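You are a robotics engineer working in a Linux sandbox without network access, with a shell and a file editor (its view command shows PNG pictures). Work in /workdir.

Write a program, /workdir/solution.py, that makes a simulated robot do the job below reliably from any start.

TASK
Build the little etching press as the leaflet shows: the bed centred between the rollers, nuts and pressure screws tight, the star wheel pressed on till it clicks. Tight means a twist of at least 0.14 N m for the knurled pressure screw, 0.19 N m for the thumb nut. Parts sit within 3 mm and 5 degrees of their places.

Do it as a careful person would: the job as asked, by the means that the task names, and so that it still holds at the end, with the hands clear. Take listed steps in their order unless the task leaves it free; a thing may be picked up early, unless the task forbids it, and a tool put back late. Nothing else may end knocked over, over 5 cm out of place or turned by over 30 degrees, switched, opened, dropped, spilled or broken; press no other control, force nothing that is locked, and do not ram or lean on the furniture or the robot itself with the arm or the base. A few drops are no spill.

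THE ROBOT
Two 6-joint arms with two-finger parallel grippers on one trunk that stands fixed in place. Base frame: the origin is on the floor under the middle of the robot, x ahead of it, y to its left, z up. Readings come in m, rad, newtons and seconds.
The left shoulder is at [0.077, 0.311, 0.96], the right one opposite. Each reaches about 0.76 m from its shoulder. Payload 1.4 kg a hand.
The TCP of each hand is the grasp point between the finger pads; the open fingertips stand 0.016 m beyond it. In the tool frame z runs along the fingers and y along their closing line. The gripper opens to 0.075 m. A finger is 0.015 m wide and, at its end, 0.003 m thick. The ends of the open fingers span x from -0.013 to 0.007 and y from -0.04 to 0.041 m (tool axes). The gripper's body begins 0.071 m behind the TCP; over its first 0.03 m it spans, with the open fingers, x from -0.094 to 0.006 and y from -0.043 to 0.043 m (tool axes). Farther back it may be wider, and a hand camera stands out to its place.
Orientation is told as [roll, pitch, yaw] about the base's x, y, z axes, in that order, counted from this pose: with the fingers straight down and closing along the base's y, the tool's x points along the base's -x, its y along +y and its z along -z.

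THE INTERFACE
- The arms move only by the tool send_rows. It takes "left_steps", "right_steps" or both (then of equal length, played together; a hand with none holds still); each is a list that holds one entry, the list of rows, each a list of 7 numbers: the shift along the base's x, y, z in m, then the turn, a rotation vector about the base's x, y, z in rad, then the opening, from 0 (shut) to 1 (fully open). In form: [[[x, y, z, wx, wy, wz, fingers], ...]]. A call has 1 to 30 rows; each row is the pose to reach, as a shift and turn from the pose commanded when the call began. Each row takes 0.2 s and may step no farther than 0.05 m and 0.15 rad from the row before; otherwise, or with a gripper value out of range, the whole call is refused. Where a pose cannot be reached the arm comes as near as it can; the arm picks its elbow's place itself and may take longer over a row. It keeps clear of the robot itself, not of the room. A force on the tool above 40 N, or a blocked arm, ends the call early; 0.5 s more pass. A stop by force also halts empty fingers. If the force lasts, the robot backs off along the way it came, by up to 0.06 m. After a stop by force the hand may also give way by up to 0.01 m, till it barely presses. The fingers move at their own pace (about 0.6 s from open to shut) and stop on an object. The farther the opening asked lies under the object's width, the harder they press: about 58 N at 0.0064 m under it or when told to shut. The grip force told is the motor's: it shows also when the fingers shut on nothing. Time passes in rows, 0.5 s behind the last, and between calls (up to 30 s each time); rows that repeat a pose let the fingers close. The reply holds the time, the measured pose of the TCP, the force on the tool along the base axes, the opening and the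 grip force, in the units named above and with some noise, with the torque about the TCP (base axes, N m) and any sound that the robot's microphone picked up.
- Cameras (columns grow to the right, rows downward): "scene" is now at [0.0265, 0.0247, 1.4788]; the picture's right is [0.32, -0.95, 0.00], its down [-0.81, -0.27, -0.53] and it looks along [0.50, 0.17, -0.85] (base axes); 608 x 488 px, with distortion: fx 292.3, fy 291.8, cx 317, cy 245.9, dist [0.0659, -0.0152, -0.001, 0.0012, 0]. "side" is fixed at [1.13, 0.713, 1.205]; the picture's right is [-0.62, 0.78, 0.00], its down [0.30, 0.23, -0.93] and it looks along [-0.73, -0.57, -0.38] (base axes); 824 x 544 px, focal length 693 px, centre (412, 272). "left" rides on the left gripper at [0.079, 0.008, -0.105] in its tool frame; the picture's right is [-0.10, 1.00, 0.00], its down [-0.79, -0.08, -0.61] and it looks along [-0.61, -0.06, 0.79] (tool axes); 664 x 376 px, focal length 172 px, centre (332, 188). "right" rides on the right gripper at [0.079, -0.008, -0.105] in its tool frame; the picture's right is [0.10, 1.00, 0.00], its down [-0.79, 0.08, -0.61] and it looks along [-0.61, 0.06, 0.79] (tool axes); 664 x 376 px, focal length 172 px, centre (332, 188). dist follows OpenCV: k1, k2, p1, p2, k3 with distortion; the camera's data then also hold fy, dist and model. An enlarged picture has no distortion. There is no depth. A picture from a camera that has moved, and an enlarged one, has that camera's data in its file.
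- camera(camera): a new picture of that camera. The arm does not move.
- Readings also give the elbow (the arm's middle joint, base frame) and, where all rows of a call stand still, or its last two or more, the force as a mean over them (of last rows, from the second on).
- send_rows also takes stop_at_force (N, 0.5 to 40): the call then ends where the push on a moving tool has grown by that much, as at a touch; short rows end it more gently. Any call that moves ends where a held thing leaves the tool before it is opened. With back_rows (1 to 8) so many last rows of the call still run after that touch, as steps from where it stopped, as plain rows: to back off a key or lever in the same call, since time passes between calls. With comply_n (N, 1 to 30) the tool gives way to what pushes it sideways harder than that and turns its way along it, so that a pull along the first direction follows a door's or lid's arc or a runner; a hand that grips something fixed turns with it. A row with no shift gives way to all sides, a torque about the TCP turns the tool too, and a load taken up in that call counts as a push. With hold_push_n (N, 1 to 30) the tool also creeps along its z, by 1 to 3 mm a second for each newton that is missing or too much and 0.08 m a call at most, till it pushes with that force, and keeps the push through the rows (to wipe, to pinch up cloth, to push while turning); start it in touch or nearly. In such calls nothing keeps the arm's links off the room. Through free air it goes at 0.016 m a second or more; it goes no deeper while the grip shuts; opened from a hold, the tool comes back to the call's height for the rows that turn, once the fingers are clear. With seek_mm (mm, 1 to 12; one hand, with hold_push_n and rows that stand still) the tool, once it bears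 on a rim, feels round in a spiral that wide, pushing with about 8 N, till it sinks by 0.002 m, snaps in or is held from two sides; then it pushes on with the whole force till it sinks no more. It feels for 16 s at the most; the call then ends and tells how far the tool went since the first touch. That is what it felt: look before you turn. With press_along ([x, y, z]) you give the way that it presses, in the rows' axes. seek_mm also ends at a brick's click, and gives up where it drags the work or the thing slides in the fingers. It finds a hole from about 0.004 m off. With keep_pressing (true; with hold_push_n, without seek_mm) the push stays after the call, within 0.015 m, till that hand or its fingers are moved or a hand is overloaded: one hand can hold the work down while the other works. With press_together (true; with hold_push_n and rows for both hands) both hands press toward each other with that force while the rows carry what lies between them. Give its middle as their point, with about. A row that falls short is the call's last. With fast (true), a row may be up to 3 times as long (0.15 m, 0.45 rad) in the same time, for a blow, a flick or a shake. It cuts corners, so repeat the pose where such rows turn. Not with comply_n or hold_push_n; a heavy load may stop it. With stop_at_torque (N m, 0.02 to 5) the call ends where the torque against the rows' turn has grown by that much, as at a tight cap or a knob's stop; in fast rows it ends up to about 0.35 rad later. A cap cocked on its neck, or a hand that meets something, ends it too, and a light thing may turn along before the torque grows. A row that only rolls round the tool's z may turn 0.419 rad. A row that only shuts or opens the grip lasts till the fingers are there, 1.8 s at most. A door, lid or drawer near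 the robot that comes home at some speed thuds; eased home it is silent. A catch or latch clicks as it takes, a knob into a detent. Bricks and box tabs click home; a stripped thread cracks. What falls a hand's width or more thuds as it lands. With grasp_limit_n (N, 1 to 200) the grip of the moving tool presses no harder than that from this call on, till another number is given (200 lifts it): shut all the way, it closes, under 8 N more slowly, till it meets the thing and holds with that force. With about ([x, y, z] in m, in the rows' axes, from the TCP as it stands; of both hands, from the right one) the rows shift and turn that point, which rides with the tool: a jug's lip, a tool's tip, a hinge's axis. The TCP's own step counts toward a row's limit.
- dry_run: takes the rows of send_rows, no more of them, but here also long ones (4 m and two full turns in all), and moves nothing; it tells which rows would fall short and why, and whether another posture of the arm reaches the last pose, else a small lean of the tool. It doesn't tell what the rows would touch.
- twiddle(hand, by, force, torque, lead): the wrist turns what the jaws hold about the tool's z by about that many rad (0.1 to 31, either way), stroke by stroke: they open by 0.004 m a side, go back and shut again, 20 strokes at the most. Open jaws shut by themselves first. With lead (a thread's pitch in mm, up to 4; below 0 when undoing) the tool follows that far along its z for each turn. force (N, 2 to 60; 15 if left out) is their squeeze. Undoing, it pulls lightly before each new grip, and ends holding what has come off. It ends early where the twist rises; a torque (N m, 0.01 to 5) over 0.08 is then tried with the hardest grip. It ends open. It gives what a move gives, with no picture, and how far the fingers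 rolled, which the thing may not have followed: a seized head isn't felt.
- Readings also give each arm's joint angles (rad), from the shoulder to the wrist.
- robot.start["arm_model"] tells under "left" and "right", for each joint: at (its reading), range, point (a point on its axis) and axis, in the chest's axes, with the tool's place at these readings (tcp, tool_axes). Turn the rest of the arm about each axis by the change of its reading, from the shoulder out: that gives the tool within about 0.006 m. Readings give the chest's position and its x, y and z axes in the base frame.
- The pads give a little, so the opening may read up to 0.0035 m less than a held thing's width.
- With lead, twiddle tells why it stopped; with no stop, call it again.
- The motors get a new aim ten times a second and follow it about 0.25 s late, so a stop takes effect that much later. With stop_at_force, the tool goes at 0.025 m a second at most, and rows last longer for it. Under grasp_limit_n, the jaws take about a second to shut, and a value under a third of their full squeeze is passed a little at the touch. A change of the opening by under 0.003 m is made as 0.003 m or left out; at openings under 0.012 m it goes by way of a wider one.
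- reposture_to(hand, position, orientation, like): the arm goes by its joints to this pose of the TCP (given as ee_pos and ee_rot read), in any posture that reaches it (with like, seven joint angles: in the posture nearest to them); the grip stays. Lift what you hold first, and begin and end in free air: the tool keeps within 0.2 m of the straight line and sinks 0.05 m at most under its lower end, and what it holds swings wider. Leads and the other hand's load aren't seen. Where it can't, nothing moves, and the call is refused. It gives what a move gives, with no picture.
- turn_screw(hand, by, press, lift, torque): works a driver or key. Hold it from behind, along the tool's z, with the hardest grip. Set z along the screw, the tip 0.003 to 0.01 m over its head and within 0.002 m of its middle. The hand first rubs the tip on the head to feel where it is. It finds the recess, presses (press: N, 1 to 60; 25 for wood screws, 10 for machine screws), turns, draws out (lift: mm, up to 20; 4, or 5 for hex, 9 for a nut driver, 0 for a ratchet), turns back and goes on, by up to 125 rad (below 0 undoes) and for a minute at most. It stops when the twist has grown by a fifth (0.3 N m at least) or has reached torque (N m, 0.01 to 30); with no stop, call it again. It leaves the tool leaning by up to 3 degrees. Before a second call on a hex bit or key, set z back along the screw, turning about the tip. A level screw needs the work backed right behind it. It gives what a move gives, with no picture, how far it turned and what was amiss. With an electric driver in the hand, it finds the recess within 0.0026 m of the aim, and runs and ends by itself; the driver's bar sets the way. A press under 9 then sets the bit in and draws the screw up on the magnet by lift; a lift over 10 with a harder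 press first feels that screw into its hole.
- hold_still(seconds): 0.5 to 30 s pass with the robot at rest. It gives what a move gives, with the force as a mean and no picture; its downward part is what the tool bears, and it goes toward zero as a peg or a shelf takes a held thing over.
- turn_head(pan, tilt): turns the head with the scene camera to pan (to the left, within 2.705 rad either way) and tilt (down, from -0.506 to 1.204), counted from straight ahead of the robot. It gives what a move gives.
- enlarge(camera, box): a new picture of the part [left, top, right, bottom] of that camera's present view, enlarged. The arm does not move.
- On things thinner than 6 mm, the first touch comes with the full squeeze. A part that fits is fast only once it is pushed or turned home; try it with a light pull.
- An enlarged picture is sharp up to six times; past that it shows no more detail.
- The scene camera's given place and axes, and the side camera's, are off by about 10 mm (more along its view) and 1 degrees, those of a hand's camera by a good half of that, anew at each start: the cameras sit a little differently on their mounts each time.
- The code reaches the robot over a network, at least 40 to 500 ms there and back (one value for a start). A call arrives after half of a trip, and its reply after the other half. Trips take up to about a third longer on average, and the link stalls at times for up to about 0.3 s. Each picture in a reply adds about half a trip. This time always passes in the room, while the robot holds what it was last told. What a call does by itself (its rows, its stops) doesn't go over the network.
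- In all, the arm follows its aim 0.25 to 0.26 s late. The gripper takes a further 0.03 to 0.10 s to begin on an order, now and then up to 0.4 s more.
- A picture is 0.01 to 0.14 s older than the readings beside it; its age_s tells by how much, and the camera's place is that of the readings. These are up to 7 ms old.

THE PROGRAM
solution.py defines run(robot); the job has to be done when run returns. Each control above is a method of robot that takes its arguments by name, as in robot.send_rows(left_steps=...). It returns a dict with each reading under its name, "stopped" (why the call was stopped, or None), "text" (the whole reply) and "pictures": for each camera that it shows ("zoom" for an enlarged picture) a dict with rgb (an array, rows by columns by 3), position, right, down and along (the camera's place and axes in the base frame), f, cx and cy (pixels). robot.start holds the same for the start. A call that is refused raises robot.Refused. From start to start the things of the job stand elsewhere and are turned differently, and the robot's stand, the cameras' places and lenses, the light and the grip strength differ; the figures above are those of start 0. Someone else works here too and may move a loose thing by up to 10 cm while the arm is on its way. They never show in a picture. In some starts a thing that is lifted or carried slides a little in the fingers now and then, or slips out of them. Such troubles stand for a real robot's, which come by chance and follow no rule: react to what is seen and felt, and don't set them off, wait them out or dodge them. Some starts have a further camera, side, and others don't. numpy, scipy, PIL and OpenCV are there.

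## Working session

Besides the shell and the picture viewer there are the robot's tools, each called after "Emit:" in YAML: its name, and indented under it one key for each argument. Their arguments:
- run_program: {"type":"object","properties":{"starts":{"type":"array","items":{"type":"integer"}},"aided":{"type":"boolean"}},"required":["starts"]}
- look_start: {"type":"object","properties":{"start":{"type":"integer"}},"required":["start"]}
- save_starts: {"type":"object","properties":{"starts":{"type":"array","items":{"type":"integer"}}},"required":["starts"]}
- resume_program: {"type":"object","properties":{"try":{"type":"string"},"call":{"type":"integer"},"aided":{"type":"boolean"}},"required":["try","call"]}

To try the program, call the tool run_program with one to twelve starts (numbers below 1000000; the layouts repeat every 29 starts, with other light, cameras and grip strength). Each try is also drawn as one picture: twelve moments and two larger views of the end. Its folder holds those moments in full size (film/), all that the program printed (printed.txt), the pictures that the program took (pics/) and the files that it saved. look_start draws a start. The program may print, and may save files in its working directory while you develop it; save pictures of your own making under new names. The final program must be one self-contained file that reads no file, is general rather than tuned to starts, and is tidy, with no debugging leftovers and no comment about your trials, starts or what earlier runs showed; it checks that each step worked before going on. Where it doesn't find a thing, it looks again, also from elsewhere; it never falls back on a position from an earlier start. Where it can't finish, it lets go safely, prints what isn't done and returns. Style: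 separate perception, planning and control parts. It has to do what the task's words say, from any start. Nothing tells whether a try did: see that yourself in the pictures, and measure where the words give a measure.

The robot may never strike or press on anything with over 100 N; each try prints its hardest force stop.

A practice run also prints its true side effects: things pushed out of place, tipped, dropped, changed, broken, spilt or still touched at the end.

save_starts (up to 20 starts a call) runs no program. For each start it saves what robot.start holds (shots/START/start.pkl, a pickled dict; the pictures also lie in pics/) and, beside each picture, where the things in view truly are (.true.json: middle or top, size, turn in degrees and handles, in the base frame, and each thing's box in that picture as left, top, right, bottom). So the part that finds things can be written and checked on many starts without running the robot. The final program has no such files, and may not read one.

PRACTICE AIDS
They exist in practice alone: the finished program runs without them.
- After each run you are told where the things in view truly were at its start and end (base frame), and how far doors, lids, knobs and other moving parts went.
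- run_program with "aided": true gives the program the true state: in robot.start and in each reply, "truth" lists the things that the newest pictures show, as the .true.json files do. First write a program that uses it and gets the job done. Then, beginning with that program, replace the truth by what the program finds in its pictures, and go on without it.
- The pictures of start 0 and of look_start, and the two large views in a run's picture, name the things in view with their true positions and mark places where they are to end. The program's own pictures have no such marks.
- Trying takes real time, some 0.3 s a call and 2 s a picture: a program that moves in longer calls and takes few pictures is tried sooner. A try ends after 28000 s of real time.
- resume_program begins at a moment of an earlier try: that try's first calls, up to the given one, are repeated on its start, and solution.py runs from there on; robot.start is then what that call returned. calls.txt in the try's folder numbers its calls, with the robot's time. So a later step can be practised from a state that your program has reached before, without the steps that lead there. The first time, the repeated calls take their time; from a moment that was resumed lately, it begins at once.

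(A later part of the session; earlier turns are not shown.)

```bash
cd /workdir/src; cat g_eyes.py h_room.py
```

```text
# ======================================================================================
# Perception: taking pictures and reading poses from them
# ======================================================================================
SURE = 0.58
YAW_GUESSES = {STAND: range(0, 180, 10), DRIVE_ROLLER: range(0, 360, 10), PRESSURE_ROLLER: range(0, 180, 10),
               BED: range(0, 180, 6), BLOCK: range(0, 180, 15), BRIDGE: range(0, 180, 10), NUT: [0], SCREW: [0],
               WHEEL: range(0, 90, 8)}
GRIP_PLAY = variances([0.003, 0.001, 0.003], [0.03, 0.08, 0.03])
LOCAL_PLAY = variances([0.0008] * 3, [0.003] * 3)
CARRIERS = {HOLDER: (SCREW,), CRADLE: (DRIVE_ROLLER, PRESSURE_ROLLER)}


class Sighting:
    """A pose in the base frame that a picture bears out; the more edges agree, the more evidence."""

    def __init__(self, kind, at, fit):
        self.kind, self.at, self.score = kind, at, fit.score
        self.evidence = (fit.score - 0.45) * fit.count


def overlapping(kind, at, other, other_at):
    centres = apply(at, solid_balls(kind.solids)[:, :3])
    return Room(0, placed_solids(other, other_at)).gap(centres, 0.0) < 0


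def scattered(placed, spread, count):
    """The pose, and poses about it that are evenly drawn from a covariance of twists."""
    steps = np.random.default_rng(0).standard_normal((count, 6)) @ np.linalg.cholesky(spread).T
    return [placed] + [placed @ twist_pose(step) for step in steps]


class Eyes:
    """The three cameras of the robot."""

    def __init__(self, robot, calibration, bench):
        self.robot, self.calibration, self.bench = robot, calibration, bench
        self.lenses = {name: View(robot.start["pictures"][name]) for name in HANDS + ("scene",)}
        self.table_colours = {}

    def turn_head(self, pan, tilt):
        self.robot.turn_head(pan=pan, tilt=tilt)
        self.lenses["scene"] = View(self.robot.camera(camera="scene")["pictures"]["scene"])

    def shot(self, arm, points=None):
        """A picture from an arm's camera, or with None from the head's, enlarged about the points."""
        name, near = arm.hand if arm else "scene", []
        lens = self.lenses[name]
        if arm:
            mount = self.calibration.mount(name)
            camera = arm.tool @ mount
            near.append(gripper_screen(arm.width).at(inverse(mount)))
            if arm.held:
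                near.append(arm.held.kind.mesh.without_edges().at(inverse(mount) @ arm.grip))
        else:
            camera = self.calibration.camera(name, lens.told)
        low, high = np.zeros(2), lens.size
        if points is not None:
            pixels = np.clip(lens.project(apply(inverse(camera), points)), low, high)
            half = np.clip((np.ptp(pixels, axis=0) / lens.size).max() * 0.53, 1 / 12, 0.5) * lens.size
            middle = np.clip((pixels.min(0) + pixels.max(0)) / 2, half, lens.size - half)
            low, high = middle - half, middle + half
        reply = self.robot.enlarge(camera=name, box=np.r_[low, high].round(1).tolist())
        return Shot(reply["pictures"]["zoom"], name, self.calibration, near)

    def shot_of(self, arm, kind, at, spare=0.01):
        return self.shot(arm, apply(at, kind.bounds + spare * np.sign(kind.bounds - kind.middle)))

    def track(self, shot, mesh, predict, play, screen, sure=SURE):
        """Fits a mesh where the calibration expects it, and lets the calibration learn from the fit."""
        placed, _, spread = self.calibration.foresee(predict, play)
        prior = placed, np.linalg.inv(spread)
        doubt = math.sqrt(np.trace(spread[:3, :3]))
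        fit = refine(shot, mesh, placed, screen, (6, 4, 3, 2, 1.5), prior) if doubt < 0.004 else Fit(placed)
        if fit.score < sure + 0.1:
            guesses = scattered(placed, spread, 4 if doubt < 0.004 else 20)
            other = search(shot, mesh, guesses, 0.004 + 2 * doubt, screen, lambda _: prior)
            fit = max(fit, other, key=lambda f: f.score)
        if fit.score >= sure:
            self.calibration.absorb(predict, play, fit)
        return fit

    def track_stand(self, shot):
        """The stand's pose as this camera sees it from here, or None."""
        cal = self.calibration
        self.table_colours.setdefault(shot.name, ground_colour(shot.rgb.reshape(-1, 3)))
        fit = self.track(shot, STAND.mesh,
                         lambda state: inverse(cal.camera(shot.name, shot.told, state)) @ cal.stand(state),
                         CAMERA_PLAY["scene" if shot.name == "scene" else "hand"],
                         shot.screen(self.bench, STAND, cal.stand(), [STAND]))
        shot.camera = cal.camera(shot.name, shot.told)
        return shot.camera @ fit.placed if fit.score >= SURE else None

    def track_fingers(self, arm):
        """Learns where the hand's camera sits from how it sees the fingers."""
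        cal, reach = self.calibration, arm.width / 2 + 0.022
        corners = itertools.product((-0.045, 0.02), (-reach, reach), (-0.04, 0.025))
        shot = self.shot(arm, apply(arm.tool, list(corners)))
        fit = self.track(shot, fingers_mesh(arm.width), lambda state: inverse(cal.mount(arm.hand, state)),
                         FINGER_PLAY, None, 0.5)
        return fit.score >= 0.5

    def lying(self, shot, kind, guesses, radius, without=(), height_doubt=0.002):
        """The best sighting of a part that lies level, about radius from one of the guesses."""
        back, height = inverse(shot.camera), guesses[0][2, 3]
        belief = np.linalg.inv(variances([0.03, 0.03, height_doubt], [0.015, 0.015, 0.3]))

        def level(placed):
            place = shot.cast(shot.project(placed[:3, 3]), height)
            return back @ flat_pose(*place, yaw_of(shot.camera @ placed)), belief

        screen = shot.screen(self.bench, kind, guesses[0], without)
        fit = search(shot, kind.mesh, [back @ g for g in guesses], radius, screen, level)
        at = shot.camera @ fit.placed
        return Sighting(kind, flat_pose(*at[:3, 3], yaw_of(guesses[0] if kind in (NUT, SCREW) else at)), fit)

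    def relocate(self, arm, thing, radius=0.015):
        """Looks for a loose part about where it is believed to be; tells whether it is there."""
        kind = thing.kind
        guesses = [thing.at @ pose(rot_z(yaw * DEG)) for yaw in ((0,) if kind in (NUT, SCREW) else (0, -5, 5))]
        sighting = self.lying(self.shot_of(arm, kind, thing.at, radius), kind, guesses, radius, [thing], 0.003)
        if sighting.score >= SURE:
            thing.at = sighting.at
        return sighting.score >= SURE

    def closely(self, shot, mesh, at, spread, screen, radius):
        """The pose of a mesh that is known to within a covariance, or to within radius if that fails."""
        placed = inverse(shot.camera) @ at
        fit = refine(shot, mesh, placed, screen, (8, 6, 4, 3, 2, 1.5, 1.5), (placed, np.linalg.inv(spread)))
        if fit.score < SURE + 0.12:
            wider = np.linalg.inv(4 * spread)
            other = search(shot, mesh, scattered(placed, spread, 8), radius, screen, lambda _: (placed, wider))
            fit = other if other.score > fit.score + 0.03 else fit
        return shot.camera @ fit.placed if fit.score >= SURE - 0.08 else None

    def coloured(self, shot, kind, at):
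        """Whether the picture has a kind's colour where the bulk of such a part would be."""
        frame, half, grown = kind.solids[0]
        grid = np.array(list(itertools.product(np.linspace(-0.6, 0.6, 5), repeat=3))) * (half + [grown, grown, 0])
        u, v = np.clip(shot.pixels(apply(at @ frame, grid)), 0, shot.size - 1).astype(int).T
        share = colour_masks(shot.rgb, self.table_colours[shot.name])[kind.patch[0]][v, u].mean()
        log('colour', kind.name, float(share), np.median(shot.rgb[v, u], 0), self.table_colours[shot.name])
        return share > 0.3

    def in_hand(self, arm, shot):
        """Measures anew how the held part sits in the hand; tells whether it was seen there."""
        kind, tool = arm.held.kind, shot.camera @ inverse(self.calibration.mount(arm.hand))
        carry = adjoint(inverse(arm.grip) @ shift(*PINCH))
        meshes = shot.near[:1] + self.bench.screen(shot.camera, apply(tool @ arm.grip, kind.middle), kind.radius)
        at = self.closely(shot, kind.mesh, tool @ arm.grip, carry @ GRIP_PLAY @ carry.T, join(*meshes), 0.012)
        if at is not None:
            arm.grip = kind.nearest(inverse(tool) @ at, arm.grip)
        return at is not None

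    def mate(self, shot, thing, at):
        """The pose of the stand, or of a part on it, from a close picture and a pose that is nearly right."""
        kind = thing.kind if thing else STAND
        carry = adjoint(inverse(at) @ pose(position=shot.camera[:3, 3] + 0.15 * shot.camera[:3, :3] @ unit(
            shot.rays(shot.size / 2))))
        screen = shot.screen(self.bench, kind, at, [thing or STAND])
        return self.closely(shot, kind.mesh, at, carry @ LOCAL_PLAY @ carry.T, screen, 0.004)

    def candidates(self, shot, kinds, table, without=(), height_doubt=0.002):
        """For each patch of a fitting colour and size, the sighting of each of the kinds that it may be."""
        patches, found = shot.patches(table), []
        for kind in kinds:
            colour, least, most, height = kind.patch
            for pixel, area in patches.get(colour, ()):
                if least < area * 1e6 < most:
                    x, y, _ = shot.cast(pixel, table + kind.rest + height / 1000)
                    guesses = [flat_pose(x, y, table + kind.rest, yaw * DEG) for yaw in YAW_GUESSES[kind]]
                    radius = 0.008 + 0.35 * kind.radius
                    found.append(self.lying(shot, kind, guesses, radius, without, height_doubt))
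        return [s for s in found if s.score > SURE - 0.1]

    def overview(self):
        """Three pictures from the head that cover what the arms reach."""
        return [self.shot(None, [(x, y + side, self.bench.table) for x in (0.22, 0.85) for side in (-0.24, 0.24)])
                for y in (0.07, -0.33, 0.47)]

    def find_stand(self):
        """Looks for the stand anew from the head; tells whether it was found."""
        for shot in self.overview():
            doubt = 0.002 if self.calibration.pinned else 0.03
            found = self.candidates(shot, [STAND], self.bench.table, [STAND] + self.bench.things, doubt)
            for sighting in sorted(found, key=lambda s: -s.evidence)[:1]:
                self.calibration.doubt_stand([0.02, 0.02, doubt, 0.05], sighting.at)
                if self.track_stand(self.shot_of(None, STAND, sighting.at, 0.02)) is not None:
                    return True
        return False

    def drop_moved(self, shots):
        """Takes off the bench the loose parts that the pictures show to be gone from their places."""
        for thing in [t for kind in PARTS for t in self.bench.loose(kind) if not t.carried]:
            middle = apply(thing.at, thing.kind.middle)
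            shot = min(shots, key=lambda s: np.abs(s.pixels(middle) / s.size - 0.5).max())
            placed, mesh = inverse(shot.camera) @ thing.at, thing.kind.mesh
            screen = shot.screen(self.bench, thing.kind, thing.at, [thing])
            in_sight = len(Outline(shot, mesh, placed, screen)) > 0.6 * len(Outline(shot, mesh, placed))
            if in_sight and self.lying(shot, thing.kind, [thing.at], 0.008, [thing]).score < SURE \
                    and not self.relocate(None, thing):
                self.bench.things.remove(thing)

    def add_missing(self, arm, shots):
        """Puts on the bench those parts in the pictures that it lacks, each after a closer look."""
        bench = self.bench
        found = [s for shot in shots for s in self.candidates(shot, bench.lacking(), bench.table)]
        for sighting in sorted(found, key=lambda s: -s.evidence):
            kind = sighting.kind
            if kind not in bench.lacking() or any(other not in CARRIERS and overlapping(kind, sighting.at, other, at)
                                                  for other, at in bench.placed()):
                continue
            shot = self.shot_of(arm, kind, sighting.at)
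            rivals = [self.lying(shot, other, [sighting.at @ pose(rot_z(yaw * DEG)) for yaw in YAW_GUESSES[other]], 0.012)
                      for other in PARTS if other.patch == kind.patch]
            best = max(rivals, key=lambda s: s.evidence)
            if best.score >= SURE and best.kind in bench.lacking():
                bench.things.append(Thing(best.kind, best.at))

    def add_carriers(self):
        """Puts the holder under the screws and the cradle under the rollers, where each pair is laid out."""
        for carrier, kinds in CARRIERS.items():
            pair = [t.at[:3, 3] for kind in kinds for t in self.bench.loose(kind)]
            if len(pair) == 2 and norm(pair[0] - pair[1]) < 0.09:
                self.bench.things = [t for t in self.bench.things if t.kind is not carrier]
                (x, y, _), (dx, dy, _) = (pair[0] + pair[1]) / 2, pair[0] - pair[1]
                at = flat_pose(x, y, self.bench.table, math.atan2(dy, dx))
                guesses = [at @ pose(rot_z(yaw * DEG)) for yaw in (0, -7, 7)]
                sighting = self.lying(self.shot_of(None, carrier, at), carrier, guesses, 0.01)
                self.bench.things.append(Thing(carrier, sighting.at if sighting.score > SURE - 0.1 else at))
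# ======================================================================================
# Planning: how much room the arm has
# ======================================================================================
def finger_balls():
    """Balls (x, y, z, radius in mm) that fill a finger whose inner face is at y = 0."""
    heights, backs, halves = (-52, -39, -19, 1, 14.4), (-92, -60, -38, -19, -5), (10.5, 8, 4.4, 2.5, 1.6)
    balls = []
    for z in (14.4, 10, 5, -1, -8, -17, -27, -39, -52):
        radius, back = np.interp(z, heights, halves), np.interp(z, heights, backs)
        count = int((7 - back) / max(2 * radius, 6.5)) + 1
        balls += [(x, radius + 0.05 * (14 - z), z, radius) for x in np.linspace(back + radius, 7 - radius, count)]
    return np.array(balls) / 1000


FINGER_BALLS = finger_balls()
BODY_BALLS = np.array([(x, y, -77, 11) for x in np.linspace(-81, -6, 6) for y in (-34, 34)]
                      + [(x, y, -70, 5) for x in (-90, 1) for y in np.linspace(-38, 38, 11)]
                      + [(x, y, -77, 11) for x in (-81, -6) for y in (-17, 0, 17)]
                      + [(-44, 0, z, 34) for z in (-100, -135, -170)] + [(-76, 0, -100, 19)]
                      + [(x, 3, -120, 9) for x in np.linspace(-2, 62, 6)] + [(87, 9, -119, 22)]) / 1000
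LINK_BALLS = ((2, np.array([(x, 0, 60, 42) for x in (60, 110, 160, 205, 245)]) / 1000),
              (3, np.array([(0, 0, -37, 42)]) / 1000))
STEADY_ELBOW = 1.0


def hand_balls(hand, width):
    one = FINGER_BALLS + [0, width / 2, 0, 0]
    return np.concatenate([one, one * [1, -1, 1, 1], BODY_BALLS * [1, side_of(hand), 1, 1]])


def solid_balls(solids):
    """Balls that roughly fill the solids."""
    balls = []
    for frame, half, grown in solids:
        half = half + [grown, grown, 0]
        radius = max(half.min(), 0.006)
        lines = [np.linspace(-1, 1, int(h / radius) + 1) * (h - radius) if h > radius else [0] for h in half]
        balls += [np.r_[apply(frame, p), radius] for p in itertools.product(*lines)]
    return np.array(balls)


def placed_solids(kind, at):
    return [(at @ frame, half, grown) for frame, half, grown in kind.solids]


def gaps(points, solid):
    frame, half, grown = solid
    over = np.abs((points - frame[:3, 3]) @ frame[:3, :3]) - half
    across = np.hypot(*np.maximum(over[:, :2], 0).T) + np.minimum(over[:, :2].max(1), 0) - grown
    return np.hypot(np.maximum(across, 0), np.maximum(over[:, 2], 0)) + np.minimum(np.maximum(across, over[:, 2]), 0)


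class Room:
    """The table's height and the solids on it."""
    FAR = 0.03

    def __init__(self, table, solids):
        self.table, self.solids = table, solids

    def gap(self, centres, radii):
        """For each set of balls the least gap to a solid, up to FAR."""
        points, radii = centres.reshape(-1, 3), np.broadcast_to(radii, centres.shape[:-1]).ravel()
        least = np.full(len(points), self.FAR)
        low, high = points.min(0) - 0.07, points.max(0) + 0.07
        for solid in self.solids:
            frame, half, grown = solid
            extent = np.abs(frame[:3, :3]) @ (half + [grown, grown, 0])
            if (frame[:3, 3] + extent < low).any() or (frame[:3, 3] - extent > high).any():
                continue
            near = np.flatnonzero(points[:, 2] - radii < frame[2, 3] + extent[2] + self.FAR)
            least[near] = np.minimum(least[near], gaps(points[near], solid) - radii[near])
        return least.reshape(centres.shape[:-1]).min(-1)

    def clearance(self, chain, q, balls):
        """For each posture the gap of the arm, with these balls on its tool, to the solids and to the table."""
        links = chain.links(q)
        groups = [(links[-1], balls)] + [(links[k], some) for k, some in LINK_BALLS]
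        centres = np.concatenate([apply(m, some[:, :3]) for m, some in groups], -2)
        radii = np.concatenate([some[:, 3] for _, some in groups])
        return self.gap(centres, radii), (centres[..., 2] - radii).min(-1) - self.table

    def ease(self, chain, tools, width, way, ample=0.005):
        """From 0 (impossible) to 1: how freely the hand gets to each tool pose by the shift way, backwards."""
        flat = tools.reshape(-1, 4, 4)
        steps = [moved(flat, way * share) for share in (0, 0.25, 0.6, 1)]
        postures = [chain.joints(m) for m in steps]
        result = np.clip(np.min([np.minimum(chain.margin(q) / 0.25, (q[:, 2] - JOINT_LOW[2]) / STEADY_ELBOW)
                                 for q in postures], 0), 0, 1) ** 0.5
        for q in postures:
            left = np.flatnonzero(result > 0)
            if len(left):
                beside, under = self.clearance(chain, q[left], hand_balls(chain.hand, width))
                result[left] = np.minimum(result[left], np.clip(beside / ample, 0, 1) * (under > -0.001))
        return result.reshape(tools.shape[:-2])

    def route(self, chain, start, goal, balls):
        """Postures from start to goal, over the things on the table."""
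        best = None
        for height in self.table + np.array([0, 0.08, 0.14, 0.2, 0.24, 0.28, 0.32]):
            path = densified(chain, [start, raised(chain, start, height), raised(chain, goal, height), goal], 0.008)
            gap = np.minimum(*self.clearance(chain, path, balls))
            run = np.arange(len(path)) * 0.008
            wanted = np.minimum(0.022, np.minimum(gap[0] + 0.25 * run, gap[-1] + 0.25 * run[::-1])) - 0.002
            spare = (gap - wanted).min()
            if best is None or spare > best[0] + 0.001:
                best = spare, path
            if spare >= 0:
                break
        return best[1]


def raised(chain, q, height):
    """The posture with the tool lifted to a height, drawn in and leaning outward as far as that takes."""
    tool = chain.tool(q)
    if tool[2, 3] >= height:
        return q
    outward = rot_z(chain.bearing(tool[:3, 3]))
    lean, back = (a.ravel() for a in np.meshgrid(np.arange(5) * 0.12, np.arange(25) * 0.01))
    places = np.r_[tool[:2, 3], height] - back[:, None] * outward[:, 0]
    postures = chain.joints(pose(outward @ rot_y(-lean) @ outward.T @ tool[:3, :3], places))
    return postures[np.argmin(back + 0.15 * lean + 10 * np.maximum(0.08 - chain.margin(postures), 0))]


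def path_lengths(chain, path):
    """The length run up to each posture; a turn of the tool by 3 rad counts as 1 m."""
    tools = chain.tool(path)
    distance, angle = apart(tools[:-1], tools[1:])
    return np.r_[0, np.cumsum(np.maximum(distance, angle / 3) + 1e-9)]


def resampled(path, run, marks):
    return np.stack([np.interp(marks, run, joint) for joint in np.transpose(path)], -1)


def densified(chain, postures, step):
    """Evenly spaced postures on the straight lines, in joint space, through those given."""
    fine = resampled(postures, np.arange(len(postures)), np.linspace(0, len(postures) - 1, 20 * len(postures) - 19))
    run = path_lengths(chain, fine)
    return resampled(fine, run, np.linspace(0, run[-1], int(run[-1] / step) + 2))
```

```bash
cd /workdir/src; cat i_plans.py k_arm.py
```

```text
# ======================================================================================
# Planning: where to look from, how to hold a part and where to put it down
# ======================================================================================
def tool_axes(yaw, tilt, roll=0.0):
    return rot_z(yaw) @ rot_y(-tilt) @ rot_x(roll) @ FINGERS_DOWN


def parked(chain):
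    """A posture beside the work, out of the other arm's way and out of the head's sight."""
    s = side_of(chain.hand)
    return chain.joints(pose(tool_axes(s * 55 * DEG, 15 * DEG), (0.22, s * 0.52, 1.03)))


def viewpoints(chain, mount, room, target, ranges, lowest):
    """All postures of a coarse grid from which the hand's camera has the target between the open fingers."""
    yaw, tilt, roll, away = (a.ravel() for a in np.meshgrid(np.arange(-80, 81, 16) * DEG, np.arange(0, 71, 10) * DEG,
                                                           np.arange(-30, 31, 15) * DEG, ranges))
    axes = tool_axes(chain.bearing(target) + yaw, tilt, roll)
    places = target - away[:, None] * (axes @ unit([-0.25, 0, 1])) - axes @ mount[:3, 3]
    q = chain.joints(pose(axes, places))
    q = q[(chain.margin(q) > 0.15) & (places[:, 2] > lowest)]
    if not len(q):
        return q
    beside, under = room.clearance(chain, q, hand_balls(chain.hand, FULL_OPENING) + [0, 0, 0, 0.02])
    return q[(beside > 0.025) & (under > 0.03)]


def varied(postures, start, count):
    """Some of the postures that differ most, in an order that makes for short ways from the start."""
    spans = np.linalg.norm(postures[:, None] - postures, axis=2)
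    chosen = [int(spans.mean(1).argmin())]
    while len(chosen) < min(count, len(postures)):
        chosen.append(int(spans[chosen].min(0).argmax()))
    tours = ([start] + [postures[k] for k in order] for order in itertools.permutations(chosen))
    return min(tours, key=lambda tour: np.abs(np.diff(tour, axis=0)).max(1).sum())[1:]


class Seat:
    """A part's place in the stand's frame, and the straight way there along the part's own z or the stand's.

    entry: how far out it first may touch. hover: how far out the way begins. slack: the shifts (mm) and
    turns (degrees), in the stand's axes, that may stay when it sets out. mate: the sort of part it goes onto.
    fall: how far it may be left to slide down by itself where the hand can't follow."""

    def __init__(self, kind, at, entry, hover, slack, mate=None, fall=0):
        self.kind, self.at, self.slack, self.mate, self.out = kind, at, slack, mate, at[:3, 2]
        self.entry, self.hover, self.fall = entry / 1000, hover / 1000, fall / 1000


ROLLER_SLACK = (1.2, 0.6, 2), (0.8, 20, 0.8)
THREAD_SLACK = (0.4, 0.4, 1.5), (1.2, 1.2, 20)
LEAFLET = (
    [Seat(DRIVE_ROLLER, mm(0, 0, 71.7), 86, 97, ROLLER_SLACK, fall=12)],
    [Seat(BED, mm(0, 0, 89.7), 60, 88, ((1, 0.5, 2), (1.5, 0.8, 0.35)))],
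    [Seat(PRESSURE_ROLLER, mm(0, 0, 113.6), 44, 55, ROLLER_SLACK)],
    [Seat(BLOCK, mm(0, y, 119.5), 30.2, 40, ((0.8, 0.6, 2), (2, 2, 2))) for y in (59, -59)],
    [Seat(BRIDGE, mm(0, y, 149.7), 20.3, 30, ((0.45, 0.45, 1.5), (2, 1, 0.5))) for y in (59, -59)],
    [Seat(NUT, mm(x, y, 160.7), 9.3, 19, THREAD_SLACK) for x in (44, -44) for y in (59, -59)],
    [Seat(SCREW, mm(0, y, 147.5), 18, 27, THREAD_SLACK, BRIDGE) for y in (59, -59)],
    [Seat(WHEEL, mm(0, -68, 71.7) @ UPRIGHT, 22.3, 34, ((0.5, 1.5, 0.5), (1.5, 20, 1.5)), DRIVE_ROLLER)])
PICK_HOVER, PICK_SPARE, RELEASE_SPARE, TURN_SPARE = 0.04, 0.016, 0.008, 0.012
FEASIBLE = 0.15


def alike_grasps(kind, grasps):
    """Tool poses in the part's frame: a row for each way to hold it, a column for each turn that is alike."""
    return kind.alike[None] @ grasps[:, None]


def resting_ease(room, chain, at, grasps, opening):
    """How easily a hand takes a part from a pose on the table, or leaves it there, by each of the grasps."""
    return room.ease(chain, moved(at, max(room.table - at[2, 3], 0) * EZ) @ grasps, opening, PICK_HOVER * EZ)


def seating_ease(bench, chain, seat, grasps):
    out = bench.stand[:3, :3] @ seat.out
    return bench.room().ease(chain, moved(bench.stand @ seat.at, out * seat.fall) @ grasps,
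                             seat.kind.width + RELEASE_SPARE, out * (seat.hover - seat.fall))


def merits(grasps):
    """Of two ways to hold a part, that near its middle and with the more upright fingers is the better."""
    off = np.linalg.norm(apply(grasps, PINCH[None])[:, 0, :2], axis=1)
    return 1 - 6 * (off - off.min()) - 0.3 * np.abs(np.arccos(-grasps[:, 2, 2]) - 15 * DEG)


def jointly(*eases):
    least = np.min(eases, 0)
    return (least > FEASIBLE) * (least + 0.2 * np.mean(eases, 0))


def middling(eases):
    """The index of the best of a ring of values; of equal ones, that with the best neighbours."""
    around = sum(np.roll(eases, k) / (1 + abs(k)) for k in range(-4, 5))
    return int((eases + 0.02 * around).argmax())


class Transfer:
    """One hand takes a thing by a grasp, and brings it to a seat or else to a spot on the table."""

    def __init__(self, worth, hand, thing, grasp, seat=None, spot=None, makeshift=False):
        self.worth, self.hand, self.thing, self.grasp = worth, hand, thing, grasp
        self.seat, self.spot, self.makeshift = seat, spot, makeshift
        self.opening = MAKESHIFT_GRASPS[thing.kind][1] if makeshift else thing.kind.width + PICK_SPARE


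def best_of(transfers):
    return max((t for t in transfers if t.worth > 0), key=lambda t: t.worth, default=None)


def direct_transfer(bench, chains, seats):
    """The easiest way to fill one of the seats without putting the part down between, or None."""
    kind, options = seats[0].kind, []
    grasps = alike_grasps(kind, kind.grasps)
    for hand, chain in chains.items():
        puts = [seating_ease(bench, chain, seat, grasps).max(1) for seat in seats]
        for thing in bench.loose(kind) if np.max(puts) > FEASIBLE else ():
            take = resting_ease(bench.room(), chain, thing.at, grasps, kind.width + PICK_SPARE)
            for seat, put in zip(seats, puts):
                worth = jointly(take.max(1), put) * merits(kind.grasps)
                k = worth.argmax()
                options.append(Transfer(worth[k], hand, thing, grasps[k, middling(take[k])], seat))
    return best_of(options)


def free_spots(bench, thing, count=24):
    """Poses, well spread over the ground that the kit covers, in which the thing would lie clear of the rest."""
    kind, room = thing.kind, bench.room([thing])
    grid = np.array([(x, y, bench.table) for x in np.arange(0.2, 0.66, 0.02) for y in np.arange(-0.4, 0.6, 0.02)])
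    grid = grid[bench.covers(grid) & (room.gap(grid[:, None], min(kind.radius, 0.035)) > 0.025)]
    chosen = [int(np.linalg.norm(grid - [0.36, bench.stand[1, 3], bench.table], axis=1).argmin())] if len(grid) else []
    while 0 < len(chosen) < min(count, len(grid)):
        chosen.append(int(np.linalg.norm(grid[:, None] - grid[chosen], axis=2).min(1).argmax()))
    balls, height = solid_balls(kind.solids), -kind.bounds[:, 2].min()
    yaws = np.arange(0, max(YAW_GUESSES[kind]) + 1, 30) * DEG
    spots = [flat_pose(x, y, z + height, yaw) for x, y, z in grid[chosen] for yaw in yaws]
    return [spot for spot in spots if room.gap(apply(spot, balls[:, :3]), balls[:, 3]) > 0.015]


def best_few(worths, count=10):
    order = np.argsort(-worths)
    good = order[worths[order] > 0]
    return good[::max(1, len(good) // count)] if len(good) > 3 * count else good[:count]


def staging_transfer(bench, chains, seats):
    """A way to move a part to where some hand can take it for one of the seats, or None."""
    kind, options = seats[0].kind, []
    proper, finals = alike_grasps(kind, kind.grasps), {}
    for hand, chain in chains.items():
        put = np.max([seating_ease(bench, chain, seat, proper).max(1) for seat in seats], 0)
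        rows = best_few(jointly(put) * merits(kind.grasps))
        if len(rows):
            finals[hand] = proper[rows], put[rows], merits(kind.grasps)[rows]
    ways = [(False, kind.grasps, kind.width + PICK_SPARE)]
    if kind in MAKESHIFT_GRASPS:
        ways.append((True, *MAKESHIFT_GRASPS[kind]))
    for (makeshift, singles, opening), thing, hand in itertools.product(ways, bench.loose(kind), HANDS):
        if makeshift and best_of(options) and best_of(options).worth > 0.5:
            break
        room, grasps = bench.room([thing]), alike_grasps(kind, singles)
        take = resting_ease(room, chains[hand], thing.at, grasps, opening)
        rows = best_few(jointly(take.max(1)) * merits(singles))
        for spot in free_spots(bench, thing) if len(rows) else ():
            later = max((jointly(resting_ease(room, chains[h], spot, g, kind.width + PICK_SPARE).max(1), put) * merit).max()
                        for h, (g, put, merit) in finals.items()) if finals else 0
            if later > 0:
                leave = resting_ease(room, chains[hand], spot, grasps[rows], opening).max(1)
                worth = jointly(take[rows].max(1), leave) * merits(singles)[rows] * later
                worth *= (1 - 0.3 * norm(spot[:3, 3] - thing.at[:3, 3])) * (0.6 if makeshift else 1)
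                k = rows[worth.argmax()]
                options.append(Transfer(worth.max(), hand, thing, grasps[k, middling(take[k])], None, spot, makeshift))
    return best_of(options)


def heading(tool):
    """The direction, seen from above, in which the fingers of a leaning hand point."""
    return math.atan2(-tool[0, 1], tool[1, 1])


class Stroke:
    """The swing of a hand about an upright thread: a grasp, and the headings from which and to which it goes."""
    STEP = 5 * DEG

    def __init__(self, bench, chain, thing, at, drop, grasps):
        self.hand, self.worth = chain.hand, 0.0
        yaws = chain.bearing(at[:3, 3]) + np.arange(-22, 23) * self.STEP
        tools = pose(rot_z(yaws), at[:3, 3] - drop * EZ)[None] @ grasps[:, None]
        eases = bench.room([thing]).ease(chain, tools, thing.kind.width + TURN_SPARE, drop * EZ, 0.0025)
        for grasp, ease in zip(grasps, eases):
            for least in (0.8, 0.65, 0.5, 0.35, 0.2):
                edges = np.flatnonzero(np.diff(np.r_[0, ease > least, 0]))
                for first, after in edges.reshape(-1, 2):
                    worth = (after - 1 - first) * self.STEP * least
                    if worth > self.worth:
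                        self.worth, self.grasp, self.begin, self.end = worth, grasp, yaws[after - 1], yaws[first]

    def tools(self, at, yaws):
        return pose(rot_z(yaws), at[:3, 3]) @ self.grasp


def swing(begin, end, step):
    """Angles from begin to end, no more than step apart, easing in and out."""
    count = int(abs(end - begin) / step) + 2
    speeds = np.minimum(np.minimum(np.arange(1, count + 1), np.arange(count, 0, -1)) / 2, 1)
    return begin + (end - begin) * np.cumsum(speeds) / speeds.sum()
# ======================================================================================
# Control: one soft arm with friction in its joints
# ======================================================================================
FULL_OPENING = 0.075
STIFFNESS = np.array([80.0, 80.0, 80.0, 10.0, 10.0, 10.0])
FRICTION_LAG = np.array([0.007, 0.021, 0.017, 0.016, 0.012, 0.011])
DRAG = np.array([0, 0, 0, 0.13, 0.13, 0.13])
ROW_TIME = 0.2
SCATTER = np.array([0.0025, 0.004, 0.0045, 0.0035, 0.0025, 0.002])
JOINT_SETS = [np.array(chosen) for chosen in itertools.product((False, True), repeat=6)][1:]


class Arm:
    """Follows postures. Each aim leads its posture by the joint's friction, by what the load bends it, and
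    by the time (DRAG) that the wrist's joints trail the others."""

    def __init__(self, robot, hand, calibration):
        self.robot, self.hand, self.calibration = robot, hand, calibration
        self.band, self.bias = FRICTION_LAG.copy(), np.zeros(6)
        self.load, self.held, self.grip = (np.zeros(3), 0.0), None, None
        self._read(robot.start)
        self.command, self.opening = read_pose(robot.start, hand), self.width

    def _read(self, reply):
        self.reply, self.q = reply, joint_angles(self.hand, read_pose(reply, self.hand))
        self.width = reply[self.hand + "_gripper_width"]
        self.force, self.moment = (np.array(reply[self.hand + key]) for key in ("_contact_force", "_moment"))

    @property
    def chain(self):
        return self.calibration.chain(self.hand)

    @property
    def tool(self):
        return self.chain.tool(self.q)

    def _play(self, poses, openings, **options):
        """Sends commanded poses as rows; tells whether all of them ran."""
        rows, last = [], self.command
        for m, opening in zip(poses, openings):
            distance, angle = apart(last, m)
            count = int(max(distance / 0.049, angle / 0.147) / (3 if options.get("fast") else 1)) + 1
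            rows += [(step, opening) for step in between(last, m, np.arange(1, count + 1) / count)]
            last = m
        for first in range(0, len(rows), 30):
            batch, origin = rows[first:first + 30], self.command
            steps = [np.r_[m[:3, 3] - origin[:3, 3], rotvec(m[:3, :3] @ origin[:3, :3].T),
                           np.clip(opening / FULL_OPENING, 0, 1)].tolist() for m, opening in batch]
            self._read(self.robot.send_rows(**{self.hand + "_steps": [steps]}, **options))
            self.command, self.opening = batch[-1]
            if self.reply["stopped"]:
                self.command = read_pose(self.reply, self.hand)
                return False
        return True

    def bend(self, q, point, force, moment=(0, 0, 0)):
        """How far the aims must lead for the tool to exert this force at a point of its own, and this moment."""
        return self.chain.jacobian(q, point).T @ np.r_[force, moment] / STIFFNESS

    def follow(self, postures, opening=None, lead=0.0, free=True, hold=1, **options):
        """Goes through the postures, one a row. lead is added to the aims; free means that nothing is touched."""
        postures = np.array(list(postures) + [postures[-1]] * hold)
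        ways, way, anchor = [], np.zeros(6), self.q
        for q in postures:
            going = np.abs(q - anchor) > 0.0012
            way, anchor = np.where(going, np.sign(q - anchor), way), np.where(going, q, anchor)
            ways.append(way)
        point, weight = self.load
        sag = np.array([self.bend(q, point, weight * EZ) for q in postures]) if weight else 0.0
        lead = np.concatenate([lead, np.repeat(lead[-1:], hold, 0)]) if np.ndim(lead) == 2 else lead
        speeds = np.zeros_like(postures)
        speeds[:-1] = (postures[1:] - np.r_[[self.q], postures[:-2]][:len(postures) - 1]) / (2 * ROW_TIME)
        aims = np.clip(postures + self.bias + self.band * np.array(ways) + DRAG * speeds + sag + lead,
                       JOINT_LOW - [0, 0, 0.06, 0, 0, 0], JOINT_HIGH)
        opening = self.opening if opening is None else opening
        ran = self._play(tool_pose(self.hand, aims), np.broadcast_to(opening, len(aims)), **options)
        if ran and free:
            short = np.clip(postures[-1] - self.q, -0.012, 0.012)
            self.bias += 0.3 * short * np.abs(way)
            self.band = np.clip(self.band + 0.08 * short * way, 0.5 * FRICTION_LAG, 2 * FRICTION_LAG)
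        return ran

    def glide(self, path, pace=0.04, **options):
        """Goes along a path at up to pace metres a row, easing in and out."""
        path = np.array(path)
        run = path_lengths(self.chain, path)
        count = int(run[-1] / pace) + 3
        speeds = np.minimum(np.minimum(np.arange(1, count + 1) / 2, np.arange(count, 0, -1) / 4), 1)
        while speeds.sum() * pace < run[-1]:
            speeds = np.insert(speeds, np.argmax(speeds), 1)
        return self.follow(resampled(path, run, run[-1] * np.cumsum(speeds) / speeds.sum()), **options)

    def straight(self, goal, pace=0.015, **options):
        path = self.chain.joints(between(self.tool, goal, np.linspace(0, 1, 9)))
        return self.glide(np.clip(path, JOINT_LOW, JOINT_HIGH), pace, **options)

    def press(self, goal, point, force, rows=3, **options):
        """Goes the short way to a tool pose and bears on what is there with a force at a point of the tool."""
        shares = np.arange(1, rows + 1)[:, None] / rows
        q = self.chain.joints(goal)
        return self.follow(self.q + shares * (q - self.q), lead=shares * self.bend(q, point, force), free=False, **options)

    def nudge(self, goal, point, slack):
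        """One correction toward a tool pose by those joints that help more than their scatter harms.

        slack tells how much each of the point's shifts and the tool's turns matters; false if none helps."""
        now = self.tool
        error = slack @ np.r_[apply(goal, point) - apply(now, point), rotvec(goal[:3, :3] @ now[:3, :3].T)]
        slopes = slack @ self.chain.jacobian(self.q, point)
        best = max(error @ error, 1.0) * 0.9, None
        for chosen in JOINT_SETS:
            some, step = slopes[:, chosen], np.zeros(6)
            step[chosen] = np.linalg.solve(some.T @ some + np.eye(chosen.sum()) / 0.05 ** 2, some.T @ error)
            cost = ((error - slopes @ step) ** 2).sum() + 0.5 * ((some * SCATTER[chosen]) ** 2).sum()
            if cost < best[0] and np.abs(step[chosen]).min() > 0.0013:
                best = cost, step
        if error @ error < 1 or best[1] is None:
            return False
        self.follow([self.q + 0.6 * best[1], self.q + best[1]])
        return True

    def settle(self, goal, point, slack, tries=5):
        for _ in range(tries):
            if not self.nudge(goal, point, slack):
                break

    def set_fingers(self, opening, **options):
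        """Moves the fingers while the joints rest."""
        rows = int(abs(opening - self.width) / 0.02) + 2
        return self.follow([self.q] * rows, opening, free=False, hold=0, **options)


def slackness(shifts, turns_, axes=np.eye(3)):
    """Weights for nudge from the errors (mm, degrees) that may stay along and about the axes."""
    sizes = np.r_[np.array(shifts) / 1000, np.array(turns_) * DEG]
    return np.kron(np.eye(2), axes[:3, :3].T) / sizes[:, None]
```

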